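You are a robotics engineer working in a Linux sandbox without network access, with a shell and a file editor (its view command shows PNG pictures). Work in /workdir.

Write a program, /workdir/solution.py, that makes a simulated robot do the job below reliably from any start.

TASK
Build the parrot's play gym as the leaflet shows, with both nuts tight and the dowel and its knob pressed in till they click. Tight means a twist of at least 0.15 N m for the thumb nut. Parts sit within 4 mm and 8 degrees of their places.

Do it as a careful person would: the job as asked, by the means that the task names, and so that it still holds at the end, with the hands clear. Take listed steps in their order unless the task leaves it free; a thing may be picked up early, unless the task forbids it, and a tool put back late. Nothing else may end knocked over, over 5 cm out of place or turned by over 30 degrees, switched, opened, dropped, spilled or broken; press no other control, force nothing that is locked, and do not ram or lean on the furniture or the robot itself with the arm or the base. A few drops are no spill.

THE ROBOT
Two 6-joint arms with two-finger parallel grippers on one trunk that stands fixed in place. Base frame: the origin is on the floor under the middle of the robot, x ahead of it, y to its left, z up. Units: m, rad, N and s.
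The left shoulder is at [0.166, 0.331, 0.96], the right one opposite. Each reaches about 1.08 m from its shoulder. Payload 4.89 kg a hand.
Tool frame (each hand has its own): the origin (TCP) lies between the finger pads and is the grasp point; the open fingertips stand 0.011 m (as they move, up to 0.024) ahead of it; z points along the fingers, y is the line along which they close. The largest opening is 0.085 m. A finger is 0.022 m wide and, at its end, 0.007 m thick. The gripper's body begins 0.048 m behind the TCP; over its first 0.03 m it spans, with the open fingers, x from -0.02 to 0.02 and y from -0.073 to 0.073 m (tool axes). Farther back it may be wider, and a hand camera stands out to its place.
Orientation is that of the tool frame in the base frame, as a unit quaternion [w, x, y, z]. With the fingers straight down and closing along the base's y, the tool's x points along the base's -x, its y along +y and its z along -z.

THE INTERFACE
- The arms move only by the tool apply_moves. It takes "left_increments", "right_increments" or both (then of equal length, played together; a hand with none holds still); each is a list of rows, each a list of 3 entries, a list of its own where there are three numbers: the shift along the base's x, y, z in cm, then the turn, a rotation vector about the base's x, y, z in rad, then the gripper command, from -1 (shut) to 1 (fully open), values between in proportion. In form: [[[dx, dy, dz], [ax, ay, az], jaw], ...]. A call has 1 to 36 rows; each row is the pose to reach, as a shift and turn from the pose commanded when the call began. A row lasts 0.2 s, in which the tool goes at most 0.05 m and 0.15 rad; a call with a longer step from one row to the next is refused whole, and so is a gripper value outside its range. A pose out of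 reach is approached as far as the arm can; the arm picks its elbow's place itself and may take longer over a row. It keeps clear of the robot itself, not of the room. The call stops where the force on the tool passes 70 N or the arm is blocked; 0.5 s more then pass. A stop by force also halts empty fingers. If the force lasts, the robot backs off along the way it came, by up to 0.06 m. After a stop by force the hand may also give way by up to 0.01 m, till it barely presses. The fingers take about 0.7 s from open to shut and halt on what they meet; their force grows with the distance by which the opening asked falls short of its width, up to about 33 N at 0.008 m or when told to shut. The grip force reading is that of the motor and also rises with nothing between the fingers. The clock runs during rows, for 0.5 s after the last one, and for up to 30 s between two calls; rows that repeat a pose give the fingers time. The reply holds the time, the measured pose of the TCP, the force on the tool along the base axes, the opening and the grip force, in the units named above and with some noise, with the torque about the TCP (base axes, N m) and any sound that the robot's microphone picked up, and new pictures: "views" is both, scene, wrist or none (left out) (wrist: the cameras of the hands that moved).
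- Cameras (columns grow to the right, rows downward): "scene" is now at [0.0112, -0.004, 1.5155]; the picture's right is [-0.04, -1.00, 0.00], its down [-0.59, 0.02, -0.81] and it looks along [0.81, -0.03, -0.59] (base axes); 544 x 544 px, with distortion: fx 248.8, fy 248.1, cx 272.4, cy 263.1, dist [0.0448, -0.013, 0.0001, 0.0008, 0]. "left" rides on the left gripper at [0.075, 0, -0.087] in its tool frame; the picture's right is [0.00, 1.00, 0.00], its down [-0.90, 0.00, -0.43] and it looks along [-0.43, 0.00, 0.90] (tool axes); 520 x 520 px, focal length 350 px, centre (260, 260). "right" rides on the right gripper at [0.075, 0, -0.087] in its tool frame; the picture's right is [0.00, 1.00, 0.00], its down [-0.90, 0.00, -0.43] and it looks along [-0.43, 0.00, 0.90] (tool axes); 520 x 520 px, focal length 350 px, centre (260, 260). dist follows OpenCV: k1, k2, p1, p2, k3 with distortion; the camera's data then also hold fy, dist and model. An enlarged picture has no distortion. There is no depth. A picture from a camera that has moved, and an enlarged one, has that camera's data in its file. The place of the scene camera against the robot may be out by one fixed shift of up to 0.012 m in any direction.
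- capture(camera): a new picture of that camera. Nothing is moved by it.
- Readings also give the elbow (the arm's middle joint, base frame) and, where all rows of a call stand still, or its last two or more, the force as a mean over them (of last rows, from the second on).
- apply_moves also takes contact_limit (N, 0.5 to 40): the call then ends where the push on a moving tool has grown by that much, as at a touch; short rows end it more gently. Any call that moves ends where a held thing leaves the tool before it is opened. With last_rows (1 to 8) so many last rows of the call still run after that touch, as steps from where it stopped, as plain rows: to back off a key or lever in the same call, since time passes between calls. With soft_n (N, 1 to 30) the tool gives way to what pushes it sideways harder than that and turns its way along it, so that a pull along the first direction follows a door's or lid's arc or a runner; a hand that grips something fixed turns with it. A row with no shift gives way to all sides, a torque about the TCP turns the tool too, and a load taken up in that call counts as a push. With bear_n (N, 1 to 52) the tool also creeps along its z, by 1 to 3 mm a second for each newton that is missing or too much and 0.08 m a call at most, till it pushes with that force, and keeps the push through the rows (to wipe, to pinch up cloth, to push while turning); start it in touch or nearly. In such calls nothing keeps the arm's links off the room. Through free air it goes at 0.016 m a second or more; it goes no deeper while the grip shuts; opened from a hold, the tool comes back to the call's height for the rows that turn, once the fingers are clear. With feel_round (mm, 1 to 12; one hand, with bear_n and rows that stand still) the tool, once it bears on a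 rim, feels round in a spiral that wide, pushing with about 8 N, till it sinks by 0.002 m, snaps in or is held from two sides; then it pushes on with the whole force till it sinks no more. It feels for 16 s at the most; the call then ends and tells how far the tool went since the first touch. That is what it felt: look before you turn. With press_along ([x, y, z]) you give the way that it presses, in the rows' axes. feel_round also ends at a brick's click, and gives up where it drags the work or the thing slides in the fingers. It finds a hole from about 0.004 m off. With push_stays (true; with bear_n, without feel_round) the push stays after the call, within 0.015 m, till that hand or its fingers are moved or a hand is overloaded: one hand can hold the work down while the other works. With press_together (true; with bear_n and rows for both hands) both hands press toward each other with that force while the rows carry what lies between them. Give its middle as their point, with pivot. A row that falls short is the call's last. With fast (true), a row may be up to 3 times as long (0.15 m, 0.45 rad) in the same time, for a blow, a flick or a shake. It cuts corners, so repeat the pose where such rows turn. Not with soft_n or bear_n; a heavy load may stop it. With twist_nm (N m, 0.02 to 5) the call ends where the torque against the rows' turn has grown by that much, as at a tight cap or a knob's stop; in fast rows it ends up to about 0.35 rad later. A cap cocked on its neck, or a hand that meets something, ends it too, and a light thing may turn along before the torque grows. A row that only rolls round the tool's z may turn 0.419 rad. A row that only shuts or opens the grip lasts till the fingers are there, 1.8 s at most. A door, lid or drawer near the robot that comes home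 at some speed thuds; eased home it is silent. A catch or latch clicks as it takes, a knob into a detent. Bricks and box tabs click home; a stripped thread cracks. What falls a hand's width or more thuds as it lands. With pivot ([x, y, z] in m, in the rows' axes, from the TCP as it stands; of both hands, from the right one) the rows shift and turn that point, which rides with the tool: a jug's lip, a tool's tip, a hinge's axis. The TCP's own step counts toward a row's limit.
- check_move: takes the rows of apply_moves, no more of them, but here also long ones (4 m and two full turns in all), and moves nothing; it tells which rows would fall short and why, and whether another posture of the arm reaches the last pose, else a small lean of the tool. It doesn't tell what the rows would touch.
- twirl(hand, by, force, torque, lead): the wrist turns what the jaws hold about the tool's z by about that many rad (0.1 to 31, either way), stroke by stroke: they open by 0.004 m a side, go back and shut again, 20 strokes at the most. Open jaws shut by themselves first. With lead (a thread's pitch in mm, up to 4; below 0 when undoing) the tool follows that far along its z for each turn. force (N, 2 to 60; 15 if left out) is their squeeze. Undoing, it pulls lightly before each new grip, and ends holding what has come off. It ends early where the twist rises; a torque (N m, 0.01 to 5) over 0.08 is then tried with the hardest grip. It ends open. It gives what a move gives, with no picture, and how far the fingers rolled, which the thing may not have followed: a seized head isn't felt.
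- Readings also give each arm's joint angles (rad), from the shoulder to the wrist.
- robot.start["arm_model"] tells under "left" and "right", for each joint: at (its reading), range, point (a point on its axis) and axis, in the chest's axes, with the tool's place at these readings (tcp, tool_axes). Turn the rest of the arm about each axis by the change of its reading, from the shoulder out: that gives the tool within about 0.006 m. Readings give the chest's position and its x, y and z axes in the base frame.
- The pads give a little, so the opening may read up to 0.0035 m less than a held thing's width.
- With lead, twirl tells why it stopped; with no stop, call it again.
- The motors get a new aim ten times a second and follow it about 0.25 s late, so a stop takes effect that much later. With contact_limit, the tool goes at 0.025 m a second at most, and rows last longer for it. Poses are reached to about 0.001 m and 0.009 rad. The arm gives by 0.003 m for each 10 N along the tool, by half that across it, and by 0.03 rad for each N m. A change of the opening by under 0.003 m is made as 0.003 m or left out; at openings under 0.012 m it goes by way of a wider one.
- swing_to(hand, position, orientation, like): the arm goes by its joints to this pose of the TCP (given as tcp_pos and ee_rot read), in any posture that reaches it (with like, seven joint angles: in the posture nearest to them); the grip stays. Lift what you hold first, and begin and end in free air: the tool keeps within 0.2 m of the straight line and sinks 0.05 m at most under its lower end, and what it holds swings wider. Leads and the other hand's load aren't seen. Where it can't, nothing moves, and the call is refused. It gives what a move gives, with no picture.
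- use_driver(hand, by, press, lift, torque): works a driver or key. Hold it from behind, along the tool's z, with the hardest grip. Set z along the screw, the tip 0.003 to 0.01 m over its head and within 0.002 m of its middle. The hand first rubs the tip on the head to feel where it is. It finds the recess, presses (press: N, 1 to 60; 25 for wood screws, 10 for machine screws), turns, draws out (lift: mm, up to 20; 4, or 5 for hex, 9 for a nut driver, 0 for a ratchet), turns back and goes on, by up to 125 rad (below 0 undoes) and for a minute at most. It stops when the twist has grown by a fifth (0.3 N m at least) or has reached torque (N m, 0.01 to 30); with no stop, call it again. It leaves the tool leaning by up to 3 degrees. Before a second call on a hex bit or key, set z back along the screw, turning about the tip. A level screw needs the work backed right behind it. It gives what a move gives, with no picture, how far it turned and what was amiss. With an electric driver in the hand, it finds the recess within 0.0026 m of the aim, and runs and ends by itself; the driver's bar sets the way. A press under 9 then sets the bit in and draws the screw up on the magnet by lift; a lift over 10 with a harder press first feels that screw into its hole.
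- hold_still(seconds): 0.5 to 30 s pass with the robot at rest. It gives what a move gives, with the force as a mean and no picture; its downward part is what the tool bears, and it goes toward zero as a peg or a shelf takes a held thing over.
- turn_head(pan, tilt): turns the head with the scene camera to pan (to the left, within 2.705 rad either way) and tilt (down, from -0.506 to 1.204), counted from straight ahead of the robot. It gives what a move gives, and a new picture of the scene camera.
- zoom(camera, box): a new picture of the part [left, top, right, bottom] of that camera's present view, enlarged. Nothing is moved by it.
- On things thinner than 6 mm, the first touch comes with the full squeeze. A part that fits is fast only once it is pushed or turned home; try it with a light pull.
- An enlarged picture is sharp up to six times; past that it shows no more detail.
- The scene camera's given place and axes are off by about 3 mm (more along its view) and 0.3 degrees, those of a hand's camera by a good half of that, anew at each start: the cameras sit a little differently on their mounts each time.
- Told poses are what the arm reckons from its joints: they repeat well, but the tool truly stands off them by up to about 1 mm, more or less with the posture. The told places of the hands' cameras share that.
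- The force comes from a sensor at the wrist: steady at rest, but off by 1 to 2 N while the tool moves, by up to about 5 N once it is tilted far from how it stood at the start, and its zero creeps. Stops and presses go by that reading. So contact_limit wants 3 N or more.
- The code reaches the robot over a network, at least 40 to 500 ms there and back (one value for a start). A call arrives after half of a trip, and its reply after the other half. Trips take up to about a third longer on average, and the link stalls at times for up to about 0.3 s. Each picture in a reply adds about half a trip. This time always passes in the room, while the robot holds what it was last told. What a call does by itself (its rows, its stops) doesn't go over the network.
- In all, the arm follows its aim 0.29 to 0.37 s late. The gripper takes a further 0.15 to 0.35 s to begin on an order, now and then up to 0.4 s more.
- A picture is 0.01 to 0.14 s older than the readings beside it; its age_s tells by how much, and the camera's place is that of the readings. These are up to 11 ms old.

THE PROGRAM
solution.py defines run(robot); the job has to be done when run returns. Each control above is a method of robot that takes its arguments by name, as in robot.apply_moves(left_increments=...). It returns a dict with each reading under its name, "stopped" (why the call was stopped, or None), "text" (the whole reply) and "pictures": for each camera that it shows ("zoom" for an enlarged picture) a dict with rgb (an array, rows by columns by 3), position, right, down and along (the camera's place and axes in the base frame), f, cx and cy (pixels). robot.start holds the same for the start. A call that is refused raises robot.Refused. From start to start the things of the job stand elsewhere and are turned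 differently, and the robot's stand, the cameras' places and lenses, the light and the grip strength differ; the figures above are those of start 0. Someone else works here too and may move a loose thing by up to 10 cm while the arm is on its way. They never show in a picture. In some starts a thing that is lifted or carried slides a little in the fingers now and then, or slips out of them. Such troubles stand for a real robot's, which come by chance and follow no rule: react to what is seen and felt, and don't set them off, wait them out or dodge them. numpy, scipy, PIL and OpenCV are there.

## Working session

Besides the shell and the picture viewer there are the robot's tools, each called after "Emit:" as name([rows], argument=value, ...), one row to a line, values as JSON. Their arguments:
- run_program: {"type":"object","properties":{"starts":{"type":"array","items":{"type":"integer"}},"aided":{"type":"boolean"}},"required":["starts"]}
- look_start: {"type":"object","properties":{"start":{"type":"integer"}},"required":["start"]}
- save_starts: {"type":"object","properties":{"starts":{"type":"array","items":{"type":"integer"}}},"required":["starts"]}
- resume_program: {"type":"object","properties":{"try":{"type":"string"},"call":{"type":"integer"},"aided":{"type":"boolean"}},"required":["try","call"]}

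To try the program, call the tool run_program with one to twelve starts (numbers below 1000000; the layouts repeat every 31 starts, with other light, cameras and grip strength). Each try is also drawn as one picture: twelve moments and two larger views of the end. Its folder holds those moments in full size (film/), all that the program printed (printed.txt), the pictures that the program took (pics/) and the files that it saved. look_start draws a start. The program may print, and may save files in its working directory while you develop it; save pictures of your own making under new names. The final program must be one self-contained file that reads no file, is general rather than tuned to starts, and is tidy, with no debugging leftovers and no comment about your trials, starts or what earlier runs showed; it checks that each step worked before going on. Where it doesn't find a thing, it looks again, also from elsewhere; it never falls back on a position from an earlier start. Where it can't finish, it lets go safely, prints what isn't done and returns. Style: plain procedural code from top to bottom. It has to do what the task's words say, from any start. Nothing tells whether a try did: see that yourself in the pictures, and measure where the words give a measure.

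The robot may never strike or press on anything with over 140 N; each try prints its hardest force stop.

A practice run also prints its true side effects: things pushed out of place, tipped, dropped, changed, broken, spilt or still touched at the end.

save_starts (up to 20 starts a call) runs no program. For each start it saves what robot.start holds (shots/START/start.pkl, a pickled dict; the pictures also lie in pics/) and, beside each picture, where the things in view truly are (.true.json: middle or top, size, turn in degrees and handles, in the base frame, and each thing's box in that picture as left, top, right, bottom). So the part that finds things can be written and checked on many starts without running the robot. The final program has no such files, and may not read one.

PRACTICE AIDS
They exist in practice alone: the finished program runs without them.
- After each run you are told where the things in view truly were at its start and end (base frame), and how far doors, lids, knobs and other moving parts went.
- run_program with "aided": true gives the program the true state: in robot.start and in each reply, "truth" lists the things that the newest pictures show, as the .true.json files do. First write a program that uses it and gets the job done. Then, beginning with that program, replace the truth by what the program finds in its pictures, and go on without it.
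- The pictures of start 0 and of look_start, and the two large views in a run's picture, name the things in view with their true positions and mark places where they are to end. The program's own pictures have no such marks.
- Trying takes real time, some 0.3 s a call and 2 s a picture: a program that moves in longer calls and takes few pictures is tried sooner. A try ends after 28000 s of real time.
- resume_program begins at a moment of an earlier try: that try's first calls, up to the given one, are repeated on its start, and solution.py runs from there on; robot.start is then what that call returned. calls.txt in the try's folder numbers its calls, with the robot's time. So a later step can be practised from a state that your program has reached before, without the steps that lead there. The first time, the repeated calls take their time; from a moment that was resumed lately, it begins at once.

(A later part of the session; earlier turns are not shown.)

```bash
cd /workdir && cat src/40_motion.py src/20_parts.py
```

```text
# ---------------------------------------------------------------- the arms

def call(action, **arguments):
    reply = getattr(JOB["robot"], action)(**arguments)
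    if "left_tcp_pos" in reply:
        JOB["reading"] = reply
    JOB["clicked"] |= any(sound in str(reply.get("heard")) for sound in ("click", "snap"))
    return reply


def other(hand):
    return HANDS[hand == "left"]


def reading(hand, what):
    return np.array(JOB["reading"][f"{hand}_{what}"], float)


def tool(hand):
    w, x, y, z = reading(hand, "ee_rot")
    return pose(reading(hand, "tcp_pos"), Rotation.from_quat([x, y, z, w]).as_rotvec())


def pointing(xyz, yaw=0.0, pitch=0.0):
    """A tool pose with the fingers down, tipped forward by pitch and swung left by yaw (degrees)."""
    return pose(xyz) @ spin(Z, yaw) @ spin(Y, 180 - pitch)


PARKED = {"left": pointing((0.42, 0.55, 1.12)), "right": pointing((0.42, -0.55, 1.12))}


def wrist_frame(hand, place, fingers):
    """For tool places and finger directions: the wrist's middle, the arm's plane and its fifth axis."""
    side = 1 if hand == "left" else -1
    wrist = place - 0.242 * fingers
    dx, dy = wrist[..., 0] - 0.06, wrist[..., 1] - 0.42 * side
    angle = np.arctan2(dy, dx) + side * np.arcsin(np.minimum(0.134 / np.hypot(dx, dy), 1))
    across = np.stack([-np.sin(angle), np.cos(angle), 0 * angle], -1)
    return wrist, across, unit(np.cross(fingers, across))


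def posture(hand, T):
    """How the arm stands at tool poses T: its stretch, its last joint and where its links lie."""
    side = 1 if hand == "left" else -1
    fingers, back = T[..., :3, 2], -T[..., :3, 0]
    wrist, across, fifth = wrist_frame(hand, T[..., :3, 3], fingers)
    shoulder, knuckle = np.array([0.06, 0.42 * side, 0.96]), wrist - 0.1 * fifth
    span = knuckle + 0.134 * side * across - shoulder
    stretch = np.linalg.norm(span, axis=-1)
    roll = np.arctan2((np.cross(fifth, back) * fingers).sum(-1), (fifth * back).sum(-1))
    on_span = (stretch ** 2 + 0.425 ** 2 - 0.392 ** 2) / (2 * stretch)
    elbow = (shoulder + unit(span) * on_span[..., None]
             + unit(np.cross(span, across)) * np.sqrt(np.maximum(0.425 ** 2 - on_span ** 2, 0))[..., None])
    forearm = unit(shoulder + span - elbow)
    fit = ((stretch > 0.24) & (np.abs((fingers * across).sum(-1)) < 0.88) & (np.abs(roll) < 2.97)
           & ((forearm * fifth).sum(-1) > -0.75) & ((forearm * fingers).sum(-1) > -0.6))
    return dict(stretch=np.where(fit, stretch, 9.0), roll=roll,
                chain=[wrist + 0.09 * fingers, wrist, knuckle, shoulder + span, elbow])


def in_reach(hand, T):
    return posture(hand, T)["stretch"] < MAX_STRETCH


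def rolled(hand, place, fingers, roll):
    """The tool pose with this place, finger direction and angle of the last joint."""
    fifth = wrist_frame(hand, place, fingers)[2]
    x = -(fifth * np.cos(roll) + np.cross(fingers, fifth) * np.sin(roll))
    return frame(x, np.cross(fingers, x), fingers, place)


def gap_between(A, B):
    """The distance between two poses, in rows."""
    return max(np.linalg.norm(A[:3, 3] - B[:3, 3]) / 0.04, np.linalg.norm(turn_between(A, B)) / 0.13)


def line(A, B, step=0.04):
    """Poses on the straight way from A to B, A left out."""
    shift, turn = B[:3, 3] - A[:3, 3], turn_between(A, B)
    count = int(max(np.linalg.norm(shift) / step, gap_between(A, B))) + 1
    return [shifted(turned(A, turn * k / count, A[:3, 3]), shift * k / count) for k in range(1, count + 1)]


def sweep(hand, A, B):
    """Poses from A to B, A left out, with the last joint turning evenly and so within its range."""
    rolls = [posture(hand, T)["roll"] for T in (A, B)]
    count = int(max(gap_between(A, B), abs(rolls[1] - rolls[0]) / 0.13)) + 1
    while True:
        poses = [rolled(hand, A[:3, 3] * (1 - t) + B[:3, 3] * t, unit(A[:3, 2] * (1 - t) + B[:3, 2] * t),
                        rolls[0] * (1 - t) + rolls[1] * t) for t in np.arange(1, count + 1) / count]
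        worst = max(map(gap_between, [A] + poses, poses))
        if worst < 1.1 or count > 150:
            return poses
        count = int(count * worst) + 1


def held_by(hand):
    return next((name for name, thing in THINGS.items() if thing["hand"] == hand), None)


def check_hold(hand, stopped=None):
    """Bring the held thing's pose up to date; if it has left the fingers, say so."""
    name = held_by(hand)
    if name is None:
        return
    thing = THINGS[name]
    thing["T"] = tool(hand) @ thing["in_hand"]
    if reading(hand, "opening") < 0.45 * thing["width"] or "left the tool" in (stopped or ""):
        thing.update(hand=None, last=thing["T"], T=None, fell=True)
        JOB["jaw"][hand] = 0.0
        raise Mishap(f"the {name} has slipped out of the fingers")


def play(hand, poses, **options):
    """Run through tool poses; returns why the arm stopped early, or None."""
    jaw = float(np.clip(2 * JOB["jaw"][hand] / FULL_OPENING - 1, -1, 1))
    if gap_between(JOB["aim"][hand], poses[0]) > 1.1:
        poses = line(JOB["aim"][hand], poses[0]) + poses[1:]
    for first in range(0, len(poses), 35):
        aim, part = JOB["aim"][hand], poses[first:first + 35]
        rows = [[(100 * (T[:3, 3] - aim[:3, 3])).tolist(), turn_between(aim, T).tolist(), jaw] for T in part]
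        reply = call("apply_moves", **{hand + "_increments": rows}, **options)
        JOB["aim"][hand] = tool(hand) if reply["stopped"] else part[-1]
        check_hold(hand, reply["stopped"])
        if reply["stopped"]:
            return reply["stopped"]
    return None


def glide(hand, poses):
    """Run through poses in free air and come to rest at the last."""
    JOB["aim"][hand] = tool(hand)
    stopped = play(hand, poses + poses[-1:])
    if stopped:
        raise Mishap(f"the {hand} arm was stopped: {stopped}")
    JOB["free force"][hand] = reading(hand, "wrist_force")[2]


def go_straight(hand, T, step=0.02):
    glide(hand, line(tool(hand), T, step))


def set_jaw(hand, opening):
    JOB["jaw"][hand] = opening
    play(hand, [JOB["aim"][hand]])


# ---------------------------------------------------------------- clearance and routes

def solids(skip=()):
    """All that stands about, as (shape, pose, margin)."""
    return [(thing["shape"], thing["T"], 0.0) for name, thing in THINGS.items()
            if thing["T"] is not None and thing["hand"] is None and name not in skip]


def settle(name, T):
    """Give a thing its new pose; what stands on it goes along."""
    change = T @ inverse(THINGS[name]["T"])
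    for thing in THINGS.values():
        if thing["on"] == name and thing["T"] is not None:
            thing["T"] = change @ thing["T"]
    THINGS[name]["T"] = T


def near_depth(shape, T, points, limit):
    """How far the nearest of the points lies outside the shape, up to a limit."""
    points = (points - T[:3, 3]) @ T[:3, :3]
    points = points[((points > shape["low"] - limit) & (points < shape["high"] + limit)).all(1)]
    return min(limit, depth_outside(shape, points).min()) if len(points) else limit


def room(shape, T, others, limit):
    """The shape's clearance from the other solids, up to a limit."""
    skin, middle = apply(T, shape["skin"]), apply(T, shape["middle"])
    low, high = skin.min(0) - limit, skin.max(0) + limit
    for solid, U, _ in others:
        if np.linalg.norm(apply(U, solid["middle"]) - middle) < shape["size"] + solid["size"] + limit:
            cloud = apply(U, solid["cloud"])
            if (cloud.max(0) > low).all() and (cloud.min(0) < high).all():
                limit = near_depth(solid, U, skin, limit)
                if limit > 0:
                    limit = near_depth(shape, T, apply(U, solid["skin"]), limit)
                if limit <= 0:
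                    break
    return limit


def link_balls(hand, T):
    chain = posture(hand, T)["chain"]
    return np.vstack([np.linspace(a, b, 8 if b is chain[-1] else 3) for a, b in zip(chain, chain[1:])])


def hand_room(hand, T, opening, others, limit=0.02, load=None):
    """The clearance of the arm, the hand and its load (shape, pose in the hand) at the tool pose T."""
    balls = link_balls(hand, T)
    other_arm = np.vstack([link_balls(other(hand), PARKED[other(hand)]), PARKED[other(hand)][:3, 3]])
    limit = min(limit, balls[:, 2].min() - LINK_RADIUS - JOB["table"],
                balls[:, 1].min() - LINK_RADIUS - JOB["right end"],
                np.linalg.norm(balls[:, None] - other_arm, axis=2).min() - 3 * LINK_RADIUS)
    for shape, U, _ in others:
        if np.linalg.norm(balls - apply(U, shape["middle"]), axis=1).min() < shape["size"] + LINK_RADIUS + limit:
            limit = near_depth(shape, U, balls, limit + LINK_RADIUS) - LINK_RADIUS
    pads, body = hand_shapes(in_mm(opening))
    for shape, U in [(pads, T), (body, T)] + ([(load[0], T @ load[1])] if load else []):
        if limit > 0:
            limit = room(shape, U, others, limit)
    return min(limit, apply(T, body["cloud"])[:, 2].min() - JOB["table"] + 2 * MM)


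def drawn_in(hand, T):
    """The pose T, drawn towards the shoulder as far as its reach asks."""
    towards = unit([0.06 - T[0, 3], (0.42 if hand == "left" else -0.42) - T[1, 3], 0])
    for distance in np.arange(0, 0.3, 0.01):
        if posture(hand, shifted(T, towards * distance))["stretch"] < MAX_STRETCH - 0.01:
            return shifted(T, towards * distance)
    return T


def route(hand, goal):
    """Poses that lead to the goal clear of all that is known, or None."""
    start, others, name = tool(hand), solids(), held_by(hand)
    load = (THINGS[name]["shape"], THINGS[name]["in_hand"]) if name else None
    opening = float(reading(hand, "opening"))

    def spare(T, limit):
        floor = [apply(T @ U, shape["cloud"])[:, 2].min() - JOB["table"]
                 for shape, U in [(hand_shapes(0)[0], np.eye(4))] + ([load] if load else [])]
        return min(hand_room(hand, T, opening, others, limit, load), *floor)

    ends = [(T[:3, 3], spare(T, 0.02) - 1.5 * MM) for T in (start, goal)]
    most = max(MAX_STRETCH + 0.005, posture(hand, start)["stretch"] + 0.002)

    def clear(poses):
        if posture(hand, np.array(poses))["stretch"].max() > most:
            return False
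        dense = [T for A, B in zip([start] + poses, poses) for T in line(A, B, 0.015)]
        for k in np.argsort(np.arange(len(dense)) * 0.618 % 1):
            need = min(0.016, *[own + 0.1 * np.linalg.norm(dense[k][:3, 3] - end) for end, own in ends])
            if spare(dense[k], 0.017) < need:
                return False
        return True

    def raised(T, z):
        return drawn_in(hand, shifted(T, Z * max(0.0, z - T[2, 3])))

    lowest = min(start[2, 3], goal[2, 3])
    plans = [[]] + [[raised(start, z), raised(goal, z)] for z in np.arange(lowest + 0.02, 1.22, 0.03)]
    luck = np.random.default_rng(0)
    for _ in range(80):
        a, b = [raised(shifted(T, luck.uniform([-0.12, -0.08, 0], [0.02, 0.08, 0])), T[2, 3] + luck.uniform(0, 0.25))
                for T in (start, goal)]
        middle = pointing((a[:3, 3] + b[:3, 3]) / 2 + luck.uniform([-0.2, -0.1, 0], [0, 0.1, 0.1]), 0, 20)
        plans.append([a, drawn_in(hand, middle), b] if luck.random() < 0.4 else [a, b])
    for plan in plans:
        stops = [start] + plan + [goal]
        poses = [T for A, B in zip(stops, stops[1:]) if gap_between(A, B) > 1e-3 or B is goal
                 for T in sweep(hand, A, B)]
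        if clear(poses):
            return poses
    return None


def travel(hand, goal):
    if goal is not PARKED[hand]:
        park(other(hand))
    poses = route(hand, goal)
    if poses is None:
        raise Mishap(f"the {hand} arm finds no clear way")
    glide(hand, poses)


def park(hand):
    if gap_between(tool(hand), PARKED[hand]) > 0.5:
        travel(hand, PARKED[hand])


# ---------------------------------------------------------------- the kit and the hand (mm)
# A part's frame has z up as it is built in, x towards the back of the gym and y to its left.

POST_HOLES = [(68, 135), (68, -135)]
LADDER_SLOTS = [(-27, 108), (-27, 42)]
DOWEL_HOLE = (-40, -38)
CUP_HOLES = [(6, -118), (-62, -118)]
BASE_TOP = 25
NOTCHES = [(-48 + 32 * k, 27 + 26 * k) for k in range(4)]
RACK_PLACES = {"right post": (-35, 68), "left post": (40, 68), "left ladder side": (0, 12),
               "right ladder side": (0, -42), "dowel": (0, -84)}
RACK_TOP = 21


def base_shape():
    arc = np.radians(np.arange(0, 91, 15))
    rim = [(sx * (84 + 16 * np.cos(a)), sy * (144 + 16 * np.sin(a))) for sx in (1, -1) for sy in (1, -1) for a in arc]
    holes = ([oblong(x, y, 8.15, 8.15) for x, y in POST_HOLES] + [oblong(x, y, 40.25, 6.25) for x, y in LADDER_SLOTS]
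             + [circle(*DOWEL_HOLE, 5.15)] + [circle(x, y, 22.5, 48) for x, y in CUP_HOLES])
    return make_shape([slab(rim, (0, BASE_TOP), [0, 1, 2])],
                      [row for hole in holes for row in mouth(hole, BASE_TOP, 1.4)], mesh=8)


def side_shape():
    pieces = [box((-40, 40), (-6, 6), (-12, 0))]
    for x, z in NOTCHES:
        pieces.append(box((x - 16, x + 16), (-6, 6), (0, z)))
        for s in (1, -1):
            tooth = [(x + s * a, z + b) for a, b in ((16, 0), (7.4, 0), (7.4, 11), (9.4, 13), (16, 13))]
            pieces.append(slab(tooth, (-6, 6), [0, 2, 1]))
    return make_shape(pieces)


def bored(piece, height):
    ring = circle(0, 0, 5.5)
    return make_shape([piece], mouth(ring, height, 1.3) + mouth(ring, 0, 1.3, -1), spacing=2)


@functools.lru_cache(maxsize=None)
def shapes():
    ends = (1, -1)
    bolt_holes = [row for s in ends for z, up in ((18, 1), (0, -1))
                  for row in mouth(circle(0, 135 * s, 3.8, 16), z, 0.05, up)]
    return {
        "base": base_shape(),
        "rack": make_shape([box((-75, 75), (-100, 100), (0, RACK_TOP))], mesh=8),
        "post": make_shape([rounded((-11, 11), (-11, 11), (0, 150), 1.8), box((-8, 8), (-8, 8), (-16, 0)),
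                            lathe([(2.9, 150), (2.9, 175), (1.9, 176)], 16)]),
        "perch": make_shape([rod_y(9, (-118, 118)) + [0, 0, 9]]
                            + [box((-12, 12), (118 * s, 152 * s), (0, 18)) for s in ends], bolt_holes),
        "nut": make_shape([lathe([(8, 0), (8, 5)]), lathe([(14, 5), (14, 16.2), (13.2, 17)])],
                          mouth(circle(0, 0, 3.3, 16), 17, 1.3) + mouth(circle(0, 0, 3.3, 16), 0, 1.3, -1)),
        "side": side_shape(),
        "rung": make_shape([rod_y(7, (-40.5, 40.5))]
                           + [rounded((-9.5, 9.5), sorted((40.5 * s, 56.5 * s)), (-9.5, 9.5), 3) for s in ends],
                           spacing=1.7),
        "dowel": make_shape([lathe([(11, 1), (11, 6.5)]), lathe([(5, 6.5), (5, 117), (3, 119)], 24),
                             lathe([(3.5, -15), (5, -13.5), (5, 1)], 24)],
                            mouth(circle(0, 0, 3)[::-1], 119, 0) + mouth(circle(0, 0, 5)[::-1], 117, 0)),
        "block": bored(box((-15.9, 15.9), (-15.9, 15.9), (0, 18)), 18),
        "hexagon": bored(lathe([(19.8, 0), (19.8, 18)], 6)[:, [1, 0, 2]], 18),
        "wheel": bored(lathe([(18.2, 0), (19, 0.8), (19, 15.2), (18.2, 16)], 48), 16),
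        "knob": make_shape([lathe([(12, 0), (12, 18), (9, 24), (4, 26)])], mouth(circle(0, 0, 5), 0, 1.3, -1), 2),
        "cup": make_shape([lathe([(21.4, 0), (21.9, 0.5), (21.9, 12)], 48), lathe([(21.9, 12), (25, 36)], 48)]),
    }


def reach_of_tips(opening):
    """How far (m) the fingertips stand ahead of the TCP at this opening."""
    return np.sqrt(0.0575 ** 2 - (0.037 - (FULL_OPENING - opening) / 2) ** 2) - 0.033


@functools.lru_cache(maxsize=None)
def hand_shapes(opening_mm, with_camera=True):
    """The two pads, and the rest of the hand with its camera, in the tool frame."""
    y, z = opening_mm / 2, reach_of_tips(opening_mm * MM) / MM
    pads, body = [], []
    for s in (1, -1):
        pads.append(box((-11, 11), (s * y, s * (y + 7)), (z - 37.5, z)))
        body.append(box((-9, 9), (s * (y + 7), s * (y + 13.5)), (z - 40, z - 6)))
        elbow = (60 + 0.17 * opening_mm, -66 - 0.22 * opening_mm)
        lower = slab([(y + 1, z - 38), (y + 14, z - 38), (y + 30, z - 42), (y + 34, z - 50)], (-14, 14), [2, 0, 1])
        upper = slab([(min(y + 1, 7), -78), (y + 1, z - 50), (36, -92), elbow, (elbow[0] - 8, elbow[1] - 8),
                      (y + 34, z - 50)], (-19.5, 19.5), [2, 0, 1])
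        body.append(np.vstack([lower, upper]) * [1, s, 1])
    camera = apply(spin([0, 1, 0], -25.5), box((-14, 14), (-16, 16), (-12, 12))) + [80, 0, -98]
    body += [slab([(-20, -47), (20, -47), (-41, -82), (41, -82), (-37, -101), (37, -101)], (-13, 13), [2, 0, 1]),
             lathe([(38, -100), (38, -150)], 12), box((-55, -30), (-20, 20), (-118, -83)), camera,
             slab([(36, -114), (36, -126), (72, -111), (68, -100)], (-7, 7), [0, 2, 1])]
    return make_shape(pads, spacing=50, mesh=5), make_shape(body if with_camera else body[:-2], spacing=50, mesh=10)
```

```bash
cd /workdir && cat src/10_geometry.py; for f in dev/rec.py dev/trace.py dev/t_steps.py dev/x.py dev/tr.sh dev/ed.py dev/replay.py dev/ev_survey.py dev/pic.py; do echo "#### $f"; cat $f; done; ls dev runs
```

```text
# ---------------------------------------------------------------- poses and solids

def in_mm(length):
    return int(round(float(length) / MM))


def unit(v):
    v = np.asarray(v, float)
    return v / np.maximum(np.linalg.norm(v, axis=-1, keepdims=True), 1e-12)


def pose(xyz=(0, 0, 0), turn=(0, 0, 0)):
    """A 4x4 pose from a place and a rotation vector."""
    T = np.eye(4)
    T[:3, :3] = Rotation.from_rotvec(turn).as_matrix()
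    T[:3, 3] = xyz
    return T


def frame(x, y, z, origin):
    return np.vstack([np.c_[x, y, z, origin], [0, 0, 0, 1]])


def spin(axis, degrees):
    return pose(turn=np.radians(degrees) * np.asarray(axis, float))


def inverse(T):
    out = np.eye(4)
    out[:3, :3] = T[:3, :3].T
    out[:3, 3] = -T[:3, :3].T @ T[:3, 3]
    return out


def apply(T, points):
    return np.asarray(points, float) @ T[:3, :3].T + T[:3, 3]


def shifted(T, shift):
    return pose(shift) @ T


def turned(T, turn, about):
    """The pose T turned by a rotation vector about a point."""
    return pose(about, turn) @ pose(-np.asarray(about)) @ T


def turn_between(A, B):
    return Rotation.from_matrix(B[:3, :3] @ A[:3, :3].T).as_rotvec()


def heading(T):
    return np.degrees(np.arctan2(T[1, 0], T[0, 0]))


def lean(T):
    return np.degrees(np.arccos(np.clip(T[2, 2], -1, 1)))


def box(x, y, z):
    return np.array(list(itertools.product(x, y, z)), float)


def lathe(profile, sides=32):
    """Corners of a round solid about z, from (radius, height) pairs."""
    a = np.arange(sides) * 2 * np.pi / sides
    return np.vstack([np.c_[r * np.cos(a), r * np.sin(a), np.full(sides, z)] for r, z in profile])


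def rod_y(radius, y):
    return lathe([(radius, y[0]), (radius, y[1])])[:, [0, 2, 1]]


def slab(outline, span, order):
    """Corners of a flat outline drawn out over a span; order maps (a, b, span) to x, y, z."""
    return np.array([(a, b, c) for a, b in outline for c in span], float)[:, order]


def rounded(x, y, z, radius):
    """A box whose edges are rounded, as its core and the radius."""
    return box(*[(lo + radius, hi - radius) for lo, hi in (x, y, z)]), radius


def along(a, b, spacing):
    count = max(1, int(round(np.linalg.norm(b - a) / spacing)))
    return a + (b - a) * ((np.arange(count) + 0.5) / count)[:, None]


def mouth(outline, z, chamfer, up=1):
    """Edge samples of a hole's mouth with this outline (anticlockwise, mm) in a face at height z."""
    rows, top = [], np.array([0, 0, up], float)
    ring = np.c_[outline, np.full(len(outline), z)]
    for a, b in zip(ring, np.roll(ring, -1, 0)):
        inward = np.cross([0, 0, 1], unit(b - a))
        slope = unit(top + inward)
        for p in along(a, b, 2.5):
            rows.append([*(p - chamfer * top), *unit(b - a), *slope, *slope, 0, 0, -1])
            rows.append([*(p - chamfer * inward), *unit(b - a), *top, *slope, 1, 0, -1])
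    return rows


def circle(x, y, radius, sides=24):
    return lathe([(radius / np.cos(np.pi / sides), 0)], sides)[:, :2] + [x, y]


def oblong(x, y, dx, dy):
    return np.array([(x - dx, y - dy), (x + dx, y - dy), (x + dx, y + dy), (x - dx, y + dy)])


def depth_outside(shape, points):
    """For each point and each convex piece: how far the point lies outside (below 0: inside)."""
    return np.maximum.reduceat(points @ shape["planes"][:, :3].T + shape["planes"][:, 3],
                               shape["starts"], axis=1)


def make_shape(pieces, marks=(), spacing=2.5, mesh=5.0):
    """A shape made of convex pieces (corners in mm): its planes, edge samples and skin points."""
    planes, starts, rows, skin, corners = [], [], list(marks), [], []
    for index, piece in enumerate(pieces):
        points, radius = piece if isinstance(piece, tuple) else (piece, 0.0)
        hull = ConvexHull(points)
        faces = hull.equations
        starts.append(sum(map(len, planes)))
        planes.append(np.unique(faces.round(5), axis=0) - [0, 0, 0, radius])
        corners.append(points + radius * np.sign(points - points.mean(0)))
        for f, triangle in enumerate(hull.simplices):
            a, b, c = corners[-1][triangle]
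            steps = int(max(np.linalg.norm([b - a, c - a, c - b], axis=1)) / mesh) + 1
            i, j = np.triu_indices(steps + 1)
            skin.append(a + np.outer(i, b - a) / steps + np.outer(j - i, c - a) / steps)
            for k, g in enumerate(hull.neighbors[f]):
                bend = faces[f, :3] @ faces[g, :3]
                if g > f and bend < 0.99999:
                    a, b = points[np.delete(triangle, k)]
                    rows += [[*p, *unit(b - a), *faces[f, :3], *faces[g, :3], bend > 0.6, radius, index]
                             for p in along(a, b, spacing)]
    rows, skin = np.array(rows, float), np.vstack(skin)
    skin = skin[np.unique(np.round(skin / (0.6 * mesh)), axis=0, return_index=True)[1]]
    shape = dict(planes=np.vstack(planes) * [1, 1, 1, MM], starts=np.array(starts),
                 corners=[c * MM for c in corners])
    owner = rows[:, 14].astype(int)
    buried = depth_outside(shape, (rows[:, :3] + rows[:, 13:14] * (rows[:, 6:9] + rows[:, 9:12])) * MM) < 0.2 * MM
    buried[np.arange(len(rows)), owner] = False
    rows = rows[~buried.any(1) | (owner < 0)]
    cloud = np.vstack(shape["corners"])
    middle, skin = (cloud.min(0) + cloud.max(0)) / 2, np.vstack([skin * MM, cloud])
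    shape.update(points=rows[:, :3] * MM, tangent=rows[:, 3:6], face_a=rows[:, 6:9], face_b=rows[:, 9:12],
                 smooth=rows[:, 12] > 0, radius=rows[:, 13] * MM, owner=rows[:, 14].astype(int),
                 skin=skin, cores=np.array([c.mean(0) for c in shape["corners"]])[depth_outside(shape, skin).argmin(1)],
                 cloud=cloud, middle=middle, low=cloud.min(0), high=cloud.max(0),
                 size=np.linalg.norm(cloud - middle, axis=1).max())
    return shape


def hidden(shape, points, eye, owner=None, grow=0.0):
    """Which points the shape hides from the eye (all in the shape's own frame)."""
    normals = shape["planes"][:, :3]
    height = points @ normals.T + shape["planes"][:, 3] - grow
    rate = (eye - points) @ normals.T
    rate[np.abs(rate) < 1e-12] = 1e-12
    cross = -height / rate
    enter = np.maximum.reduceat(np.where(rate < 0, cross, 0.0), shape["starts"], axis=1)
    leave = np.minimum.reduceat(np.where(rate > 0, cross, 1.0), shape["starts"], axis=1)
    blocked = np.maximum(enter, 0) < np.minimum(leave, 1)
    if owner is not None:
        blocked[(owner[:, None] == np.arange(blocked.shape[1])) | (owner[:, None] == -1) & (leave < 0.03)] = False
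    return blocked.any(1)


#### dev/rec.py
import pickle as _pk, time as _tm, traceback as _tb, os as _os
np.set_printoptions(precision=4, suppress=True, linewidth=170)
class _Rec:
    """Records every call so that a try can be replayed offline."""
    def __init__(self, robot):
        self._r = robot; self.start = robot.start; self.Refused = robot.Refused; self.n = 0
        self._f = None if type(robot).__name__ == "Replay" else open("log.pkl", "wb")
        self._put(("start", {}, robot.start))
    def _put(self, item):
        if self._f:
            a, k, r = item
            if isinstance(r, dict) and r.get("pictures"):
                r = dict(r, pictures={c: dict(p, rgb=cv2.imencode(".png", p["rgb"])[1].tobytes()) for c, p in r["pictures"].items()})
            _pk.dump((a, k, r), self._f); self._f.flush()
    def __getattr__(self, action):
        def f(**k):
            try:
                r = getattr(self._r, action)(**k)
            except self.Refused as e:
                self._put((action, k, "REFUSED " + str(e))); raise
            self.n += 1
            self._put((action, k, r)); return r
        return f
def _p(T):
    return "None" if T is None else "(%.1f %.1f %.1f y%.1f l%.1f)" % (*(T[:3, 3] * 1000), heading(T), lean(T))
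#### dev/trace.py
import json as _js
_CFG = _js.load(open("/workdir/dev/cfg.json")) if "_CFG" not in globals() else _CFG
_LOG = None
def _say(*a):
    global _LOG
    line = "[%d %.0fs] " % (JOB["robot"].n + JOB.get("n0", 0), JOB["reading"]["time_s"]) + " ".join(str(x) for x in a)
    if type(JOB["robot"]._r).__name__ == "Replay":
        print(line); return
    if _LOG is None: _LOG = open("trace.txt", "w")
    _LOG.write(line + "\n"); _LOG.flush()
def _d(A, B):
    """B against A: shift mm, turn deg"""
    return "d(%.1f %.1f %.1f | %.1f %.1f %.1f)" % (*((B[:3, 3] - A[:3, 3]) * 1000), *np.degrees(turn_between(A, B)))
def _desc(hand, T):
    f = T[:3, 2]
    return "t%.0f a%.0f %s s%.3f" % (np.degrees(np.arccos(min(1, -f[2]))), np.degrees(np.arctan2(f[1], f[0])), 'over' if T[2, 0] > 0.05 else 'undr', posture(hand, T)['stretch'])
def _wrap(name, after, before=None):
    if name not in globals(): return
    f = globals()[name]
    def g(*a, **k):
        s = before(*a, **k) if before else None
        try:
            r = f(*a, **k)
        except Mishap as e:
            if not getattr(e, "told", False):
                e.told = True; _say("MISHAP in", name, e)
            raise
        if after: after(r, s, *a, **k)
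        return r
    globals()[name] = g
def _save(tag):
    if type(JOB["robot"]._r).__name__ == "Replay": return
    _os.makedirs("ck", exist_ok=True)
    _pk.dump((THINGS, {k: v for k, v in JOB.items() if k not in ("robot", "reading")}, JOB["robot"].n), open("ck/%d.pkl" % (JOB["robot"].n + JOB.get("n0", 0)), "wb"))
    _say("== checkpoint", tag)
def _plan(p, s, name, *a, **k):
    _say("plan", name, None if p is None else "%s c%.1f %s -> %s %s grip %s (%.0fs)" % (p["hand"], p["cost"], _desc(p["hand"], p["take"]), _desc(p["hand"], p["leave"]), "" if p["final"] else "STAGE" + _p(p["target"]["T"]), ((inverse(p["target"]["T"]) @ p["leave"])[:3, 3] * 1000).round(), _tm.process_time() - s))
_wrap("plan_move", lambda p, s, *a, **k: JOB.get("quiet") or _plan(p, s, *a, **k), lambda *a, **k: _tm.process_time())
_wrap("plan_early", lambda p, s, name: (JOB.pop("quiet"), p and _plan(p, s, "EARLY " + name)), lambda name: JOB.update(quiet=True) or _tm.process_time())
_wrap("thread_on", lambda r, s, hand, name: _say(" threaded", r, "calls", JOB["robot"].n - s, _force(hand), "short %.1f of %.1f" % (1000 * short_of_seat(name), 1000 * THINGS[name]["entry"])), lambda *a: JOB["robot"].n)
_wrap("sight", lambda r, s, view, name: _say(" sight", name, r, _d(s, THINGS[name]["T"]), _true(name)), lambda view, name: THINGS[name]["T"])
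_NM = {'base': 'play gym base', 'post': 'perch post', 'perch': 'long perch', 'side': 'ladder side', 'cup': 'feed cup', 'nut': 'thumb nut'}
def _true(name):
    """believed less true (aided tries)"""
    t = THINGS[name]
    if not JOB.get("truth") or t["T"] is None: return ""
    c = [u for u in JOB["truth"] if u["name"] == _NM.get(t["kind"]) or (t["kind"] not in _NM and (t["colour"] in u["name"] or t["kind"] in ("dowel", "knob")) and (t["kind"] in u["name"] or t["kind"] == "hexagon"))]
    if not c: return "true?"
    m = apply(t["T"], t["shape"]["middle"])
    u = min(c, key=lambda u: np.linalg.norm(m - u["centre"]))
    return "ERR(%.1f %.1f %.1f t%s)" % (*((m - u["centre"]) * 1000), u["tilt"])
_wrap("fit_in_hand", lambda r, s, view, name: _say(" in hand", " ".join("%.2f" % f[0] for f in JOB["fits"]), _d(s, THINGS[name]["T"]), _true(name), "ALT " + _d(s, JOB["fits"][2][1]) if len(JOB["fits"]) > 2 and JOB["fits"][2][0] > r + 0.08 else ""), lambda view, name: view["tool"] @ THINGS[name]["in_hand"])
_wrap("fit_base", lambda r, s, *a: (not r or gap_between(s, THINGS["base"]["T"]) > 0.02) and _say(" base", r, _d(s, THINGS["base"]["T"]), _true("base")), lambda *a: THINGS["base"]["T"])
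_wrap("fit_mate", lambda r, s, view, name, *a: (gap_between(s, THINGS[name]["T"]) > 0.07 or name == 'dowel' and s is not THINGS[name]['T']) and _say(" mate", name, _d(s, THINGS[name]["T"]), "lean %.2f" % lean(THINGS[name]["T"])), lambda view, name, *a: THINGS[name]["T"])
def _force(hand): return "F%s T%s o%.1f" % (reading(hand, "wrist_force").round(1), reading(hand, "wrist_torque").round(2), reading(hand, "opening") * 1000)
_wrap("lower", lambda r, s, hand, name, *a: _say(" lower short %.1f" % (r * 1000), "dF", (reading(hand, "wrist_force") - s).round(1), "stopped" if JOB["reading"]["stopped"] else "-"), lambda hand, *a: reading(hand, "wrist_force"))
_wrap("take", lambda r, s, name, plan: _say(" take", r, _force(plan["hand"])))
def _insp(r, s, view, name):
    T, sc = max(JOB["fits"], key=lambda f: f[1] + 0.05 * (f is JOB["fits"][0]))
    _say(" inspect", r, "%.2f (rival %.2f)" % (sc, max([0] + [f[1] for f in JOB["fits"] if abs(f[0][2, 3] - T[2, 3]) > 0.002])), _d(seat_pose(name), T), _true(name))
_wrap("inspect", _insp)
_wrap("bear_down", lambda r, s, hand, force, *a, **k: _say(" bear", force, k, _d(s, tool(hand)), _force(hand), "short %.1f" % (1000 * short_of_seat(held_by(hand))) if held_by(hand) else ""), lambda hand, *a, **k: tool(hand))
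_wrap("tighten", lambda r, s, hand, name: _say(" tight after %d calls" % (JOB["robot"].n - s), _force(hand), "short %.1f" % (1000 * short_of_seat(name))), lambda *a: JOB["robot"].n)
_wrap("locate", lambda r, s, name, *a: _say(" locate", name, r, _p(THINGS[name]["T"])))
_wrap("locate_board", lambda r, s, name: _say(" locate board", name, _p(THINGS[name]["T"])))
_wrap("build_in", None, lambda name: _save(name))
for _n in ("advance", "travel", "glide", "play", "insert", "lay_down", "line_up"): _wrap(_n, None)
_call0 = call
def call(action, **k):
    r = _call0(action, **k)
    if r.get("truth"): JOB["truth"] = r["truth"]["things"] if isinstance(r["truth"], dict) else r["truth"]
    extra = [l for l in r.get("text", "").split("\n") if not l.startswith(("left_", "right_", "time_s", "chest", "head pan", "taken", "left joints", "right joints", "truth")) and "as much as was asked" not in l and l != r.get("stopped")]
    if extra and action not in ("capture", "zoom", "turn_head"): _say("  text:", " / ".join(extra)[:300])
    if r.get("stopped") and "asked" not in r["stopped"]: _say("  STOP", r["stopped"])
    return r
def _begin(robot):
    """Set up, from a checkpoint if the config names one; True if resumed."""
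    robot = _Rec(robot)
    if not _CFG.get("load"):
        _set_up0(robot); return False
    things, job, n = _pk.load(open(_CFG["load"], "rb"))
    THINGS.clear(); THINGS.update(things); JOB.clear(); JOB.update(job)
    for t in THINGS.values():
        if t["kind"] in shapes(): t["shape"] = shapes()[t["kind"]]
    JOB.setdefault("clicked", False); JOB.setdefault("free force", {})
    for name, kind_name, colour, seat, mates, entry in leaflet_steps():
        THINGS[name].update(seat=pose((seat + BASE_TOP * Z) * MM), mates=mates, entry=entry * MM, stop=STOPS.get(kind_name, 0) * MM)
    JOB.update(robot=robot, n0=n + job.get("n0", 0), reading=robot.start)
    if "left_tcp_pos" not in robot.start: call("hold_still", seconds=0.5)
    return True
_set_up0 = set_up

def _sj(r, s, hand, opening):
    if s is not None: _say("  twist drop %.2f" % (s - reading(hand, "wrist_torque")[2]))
_wrap("set_jaw", _sj, lambda hand, opening: reading(hand, "wrist_torque")[2] if JOB.pop("twisted", None) and opening > 0 else None)
_play0 = play
def play(hand, poses, **k):
    r = _play0(hand, poses, **k)
    if r and "twist_nm" in k: JOB["twisted"] = True
    return r
#### dev/t_steps.py
def run(robot):
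    try:
        if not _begin(robot):
            survey()
            for name in ORDER: fetch_early(name)
        for name, *_ in leaflet_steps():
            if name == _CFG.get("until"): _save(name); break
            if not THINGS[name]["done"] and name not in _CFG.get("skip", []) and not build_in(name):
                _say("GAVE UP", name); _save(name); print("gave up", name); break
    except Exception:
        print(_tb.format_exc()[-400:])
#### dev/x.py
import sys; sys.path.insert(0,'dev')
from replay import *
def env(ck,*dev):
    g={'_CFG':{}}
    for f in sorted(glob.glob('/workdir/src/*.py'))+['dev/rec.py','dev/trace.py',*dev]: exec(compile(open(f).read(),f,'exec'),g)
    things,job,n=pickle.load(open(ck,'rb'))
    folder=ck.split('/ck/')[0]; it=load(folder)
    for t in things.values():
        if t['kind'] in g['shapes'](): t['shape']=g['shapes']()[t['kind']]
    g['THINGS'].update(things); g['JOB'].update(job)
    g['JOB']['reading']=next(r for a,k,r in it[n::-1] if isinstance(r,dict) and 'left_tcp_pos' in r)
    g['JOB']['robot']=g['_Rec'](Replay(folder,n+1)); g['JOB']['n0']=job.get('n0',0)+n
    g['it']=it
    return g
def overlay(g,view,items,box=None,k=3,others=()):
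    im=cv2.resize(view['rgb'][...,::-1].copy(),None,fx=k,fy=k,interpolation=cv2.INTER_CUBIC)
    for (shape,T),col in zip(items,[(255,0,255),(0,255,255),(255,255,0),(0,0,255)]*5):
        for p in g['outline'](shape,T,view,others)['pixels']: cv2.circle(im,tuple(np.round((p*k+(k-1)/2)*16).astype(int)),14,col,-1,cv2.LINE_AA,4)
    if view['camera']!='scene': im=im[::-1,::-1]
    if box: x,y,w,h=box; im=im[y*k:(y+h)*k,x*k:(x+w)*k]
    return im.copy()
def view_of(g,n,n0=0):
    it=g['it']; i=n-n0
    g['JOB']['reading']=next(r for a,k,r in it[i::-1] if isinstance(r,dict) and 'left_tcp_pos' in r)
    return g['as_view'](it[i][1]['camera'],list(dec(it[i][2])['pictures'].values())[0])
#### dev/tr.sh
#!/bin/bash
# tr.sh run start [from-pattern] : trace in short
cut -c1-190 runs/$1_start$2/trace.txt | grep -v -e "take True" -e "== checkpoint" -e "sank and bears" | awk -v p="${3:-.}" '$0~p{f=1} f'
#### dev/ed.py
def sub(f,a,b):
    f=f if '/' in f else __import__('glob').glob('/workdir/src/%s*'%f)[0]
    s=open(f).read(); assert s.count(a)==1,(f,s.count(a),a); open(f,'w').write(s.replace(a,b))
def redef(f,name,text):
    """replace the top-level function"""
    import re
    f=f if '/' in f else __import__('glob').glob('/workdir/src/%s*'%f)[0]
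    s=open(f).read(); m=re.search(r'^def %s\(.*?(?=^(?:def |@|# ---|[A-Z_]+ =)|\Z)'%name,s,re.S|re.M); assert m,name
    open(f,'w').write(s[:m.start()]+(text.strip('\n')+'\n\n\n' if text.strip() else '')+s[m.end():])
#### dev/replay.py
import pickle, sys, cv2, numpy as np, glob
class Refused(Exception): pass
class End(BaseException): pass
def load(folder):
    items=[]
    with open(folder+'/log.pkl','rb') as f:
        while True:
            try: items.append(pickle.load(f))
            except Exception: break
    return items
def dec(r):
    if isinstance(r,dict) and r.get('pictures'):
        r=dict(r,pictures={c:dict(p,rgb=cv2.imdecode(np.frombuffer(p['rgb'],np.uint8),1)) for c,p in r['pictures'].items()})
    return r
class Replay:
    offline=True; Refused=Refused
    def __init__(self,folder,first=1):
        self.items=load(folder); self.start=dec(self.items[0][2]); self.i=first
    def __getattr__(self,action):
        def f(**k):
            if self.i>=len(self.items): raise End('log ended')
            a,kk,r=self.items[self.i]
            if a!=action: raise End(f'diverged at {self.i}: {a} vs {action}')
            self.i+=1
            if isinstance(r,str): raise Refused(r)
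            return dec(r)
        return f
def source(*dev):
    g={}
    for f in sorted(glob.glob('/workdir/src/*.py'))+list(dev):
        exec(compile(open(f).read(),f,'exec'),g)
    return g
#### dev/ev_survey.py
import sys; sys.path.insert(0,'dev')
from replay import *
from truth import truth
g=source('dev/rec.py','dev/t_survey.py')
NM={'play gym base':'base','perch post':'post','long perch':'perch','ladder side':'side','feed cup':'cup','thumb nut':'nut','blue chew block':'blue block','red chew block':'red block','purple chew block':'purple hexagon','orange chew wheel':'orange wheel','yellow chew wheel':'yellow wheel','parts board':'rack'}
def draw(g,view):
    im=view['rgb'][...,::-1].copy()
    for n,t in g['THINGS'].items():
        if t['T'] is None: continue
        e=g['outline'](t['shape'],t['T'],view,g['solids']([n]))
        for p in e['pixels']: cv2.circle(im,tuple(np.round(p*16).astype(int)),12 if n!='leaflet' else 40,(255,0,255),-1,cv2.LINE_AA,4)
    return im
if __name__=='__main__':
  for folder in sys.argv[1:]:
    views=[]; scores={}
    look0=g.setdefault('look0',g['look']); fi0=g.setdefault('fi0',g['find_in'])
    def look(*a,**k):
        v=look0(*a,**k); views.append(v); return v
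    def fi(view,name,*a,**k):
        r=fi0(view,name,*a,**k); scores.setdefault(name,[]).append(round(float(r[1]),2)); return r
    g['look']=look; g['find_in']=fi
    try: g['run'](Replay(folder))
    except End as e: print(e)
    TH=g['THINGS']; s=int(folder.split('start')[1].strip('/')); out=[]
    for t in truth(s):
        k=NM.get(t['name'],t['name'])
        c=[(np.linalg.norm((g['apply'](u['T'],u['shape']['middle'])-t['centre'])[:2])*1000,n) for n,u in TH.items() if u['T'] is not None and (n==k or u['kind']==k or (k not in TH and k not in g['KINDS'] and u['kind'] in k))]
        if c and min(c)[0]>1.5 or not c: out.append((t["name"],float(round(min(c)[0],1)) if c else None))
    print(folder,'errors',out); print({n:v for n,v in scores.items() if max(v)<0.75 or sorted(v)[-1:]==[0]})
    for c,C in g['JOB']['correction'].items(): print(c,(C[:3,3]*1000).round(1),np.degrees(g['turn_between'](np.eye(4),C)).round(2),end='; ')
    print()
    ims=[cv2.resize(draw(g,v),(400,400),interpolation=cv2.INTER_AREA) for v in views]
    while len(ims)%4: ims.append(ims[0]*0)
    cv2.imwrite('dev/a.png',np.vstack([np.hstack(ims[i:i+4]) for i in range(0,len(ims),4)]))
#### dev/pic.py
"""pic.py run cols size call... : montage of the pictures of these calls (numbers as in trace.txt), turned upright"""
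import sys; sys.path.insert(0,'dev')
from replay import *
import re
run=glob.glob('runs/%s*'%sys.argv[1])[0] if not sys.argv[1].startswith('runs') else sys.argv[1]
cols,size=int(sys.argv[2]),int(sys.argv[3])
it=load(run); n0=int(re.match(r'\[(\d+)',open(run+'/trace.txt').read()).group(1))
first=next(i for i in (0,) ); n0=n0 if n0>60 or 'load' in open(run+'/trace.txt').read()[:0] else 0
if len(sys.argv)>4 and sys.argv[4].startswith('n0='): n0=int(sys.argv.pop(4)[3:])
ims=[]
for arg in sys.argv[4:]:
    n,*crop=arg.split(':'); a,k,r=it[int(n)-n0]
    c,p=list(dec(r)['pictures'].items())[0]; im=p['rgb'][...,::-1]
    if k.get('camera') in('left','right'): im=im[::-1,::-1]
    if crop:
        x,y,w=map(int,crop[0].split(',')); im=im[y:y+w,x:x+w]
    im=cv2.resize(im,(size,size),interpolation=cv2.INTER_AREA if size<im.shape[0] else cv2.INTER_CUBIC); cv2.putText(im,n,(3,14),0,0.5,(0,0,255),1); ims.append(im)
while len(ims)%cols: ims.append(ims[0]*0)
cv2.imwrite('dev/a.png',np.vstack([np.hstack(ims[i:i+cols]) for i in range(0,len(ims),cols)]))
dev:
a.png
b.png
build.py
cal1.pkl
cfg.json
col1.py
col2.py
d1.py
dry.py
dry2.py
ed.py
ev_hand.py
ev_survey.py
fing.py
g1.py
g2.py
geofit.py
geofit2.py
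head.py
leaf.pkl
lib0.py
m1.png
m1.py
m2.py
mont.py
pic.py
rec.py
replay.py
src_016
t_nut.py
t_steps.py
t_survey.py
t_x.py
tint.py
top.py
tr.sh
trace.py
truth.py
wall.py
x.py

runs:
002_start1
003_start1
004_start1
005_start0
005_start10
005_start2
005_start3
005_start4
005_start5
005_start6
005_start7
005_start8
005_start9
006_start6
007_start1
008_start0
009_start0
010_start0
011_start0
012_start0
013_start0
014_start0
015_start0
016_start0
016_start1
016_start2
017_start1
017_start2
017_start3
017_start4
017_start5
017_start7
018_start1
018_start2
018_start3
018_start4
018_start6
018_start8
```

```bash
cd /workdir && ls runs/018_start8 runs/018_start8/film; cat dev/truth.py; dev/tr.sh 018 8 | head -60; df -h /workdir | tail -1
```

```text
runs/018_start8:
calls.txt
ck
film
film.png
log.pkl
pics
printed.txt
solution.py
trace.txt

runs/018_start8/film:
00_0s.png
01_9s.png
02_28s.png
03_38s.png
04_56s.png
05_70s.png
06_79s.png
07_115s.png
08_128s.png
09_149s.png
10_167s.png
11_179s.png
import json
def truth(s):
    T=json.load(open(f'/workdir/shots/{s%31}/pics/000_scene.true.json'))['things']
    for c in('left','right'):
        for t in json.load(open(f'/workdir/shots/{s%31}/pics/000_{c}.true.json'))['things']:
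            if not any(t['name']==u['name'] and t['centre']==u['centre'] for u in T): T.append(t)
    return T
[33 78s]  locate green rung True (1041.0 323.5 749.2 y26.1 l0.0)
[33 78s] plan right post left c2.8 t40 a-1 undr s0.558 -> t40 a2 undr s0.789  grip [-16.   0.  69.] (0s)
[35 110s]  sight right post True d(0.2 0.1 0.0 | 0.0 0.0 0.6) ERR(1.3 -0.5 -0.3 t0)
[40 122s]   text: heard: thud
[40 122s]   STOP stopped in row 17 (left hand): the held thing left the tool; the commanded pose is now the measured one
[40 122s] MISHAP in play the right post has slipped out of the fingers
[46 135s]  locate right post True (956.0 316.8 776.7 y4.3 l0.0)
[46 135s] plan right post left c3.0 t40 a4 undr s0.653 -> t40 a2 undr s0.795  grip [-12.   0. 135.] (0s)
[48 141s]  sight right post False d(0.0 0.0 0.0 | 0.0 0.0 0.0) ERR(1.0 -129.2 15.7 t0)
[48 141s]  take False F[-0.4 -1.1  0.2] T[ 0.11 -0.05  0.06] o0.0
[48 141s] plan right post left c3.0 t40 a37 undr s0.621 -> t40 a2 undr s0.790  grip [-16.   0. 109.] (0s)
[50 149s]  sight right post True d(13.4 5.0 0.0 | 0.0 0.0 2.3) ERR(-38.1 -26.7 15.7 t0)
[55 158s] MISHAP in take the fingers did not get hold of the right post
[55 158s] plan right post left c3.1 t40 a39 undr s0.644 -> t40 a2 undr s0.795  grip [-12.   0. 135.] (0s)
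[57 160s]  sight right post True d(3.9 0.5 0.0 | 0.0 0.0 4.6) ERR(-34.2 -26.1 15.7 t0)
[62 169s] MISHAP in take the fingers did not get hold of the right post
[62 169s] plan right post left c3.1 t40 a44 undr s0.657 -> t40 a2 undr s0.795  grip [-12.   0. 135.] (0s)
[64 170s]  sight right post True d(-0.5 -5.2 0.0 | 0.0 0.0 0.6) ERR(-34.7 -31.3 15.7 t0)
[69 179s] MISHAP in take the fingers did not get hold of the right post
[69 179s] GAVE UP right post
/dev/vda        252G  3.2G   78G   4% /
```

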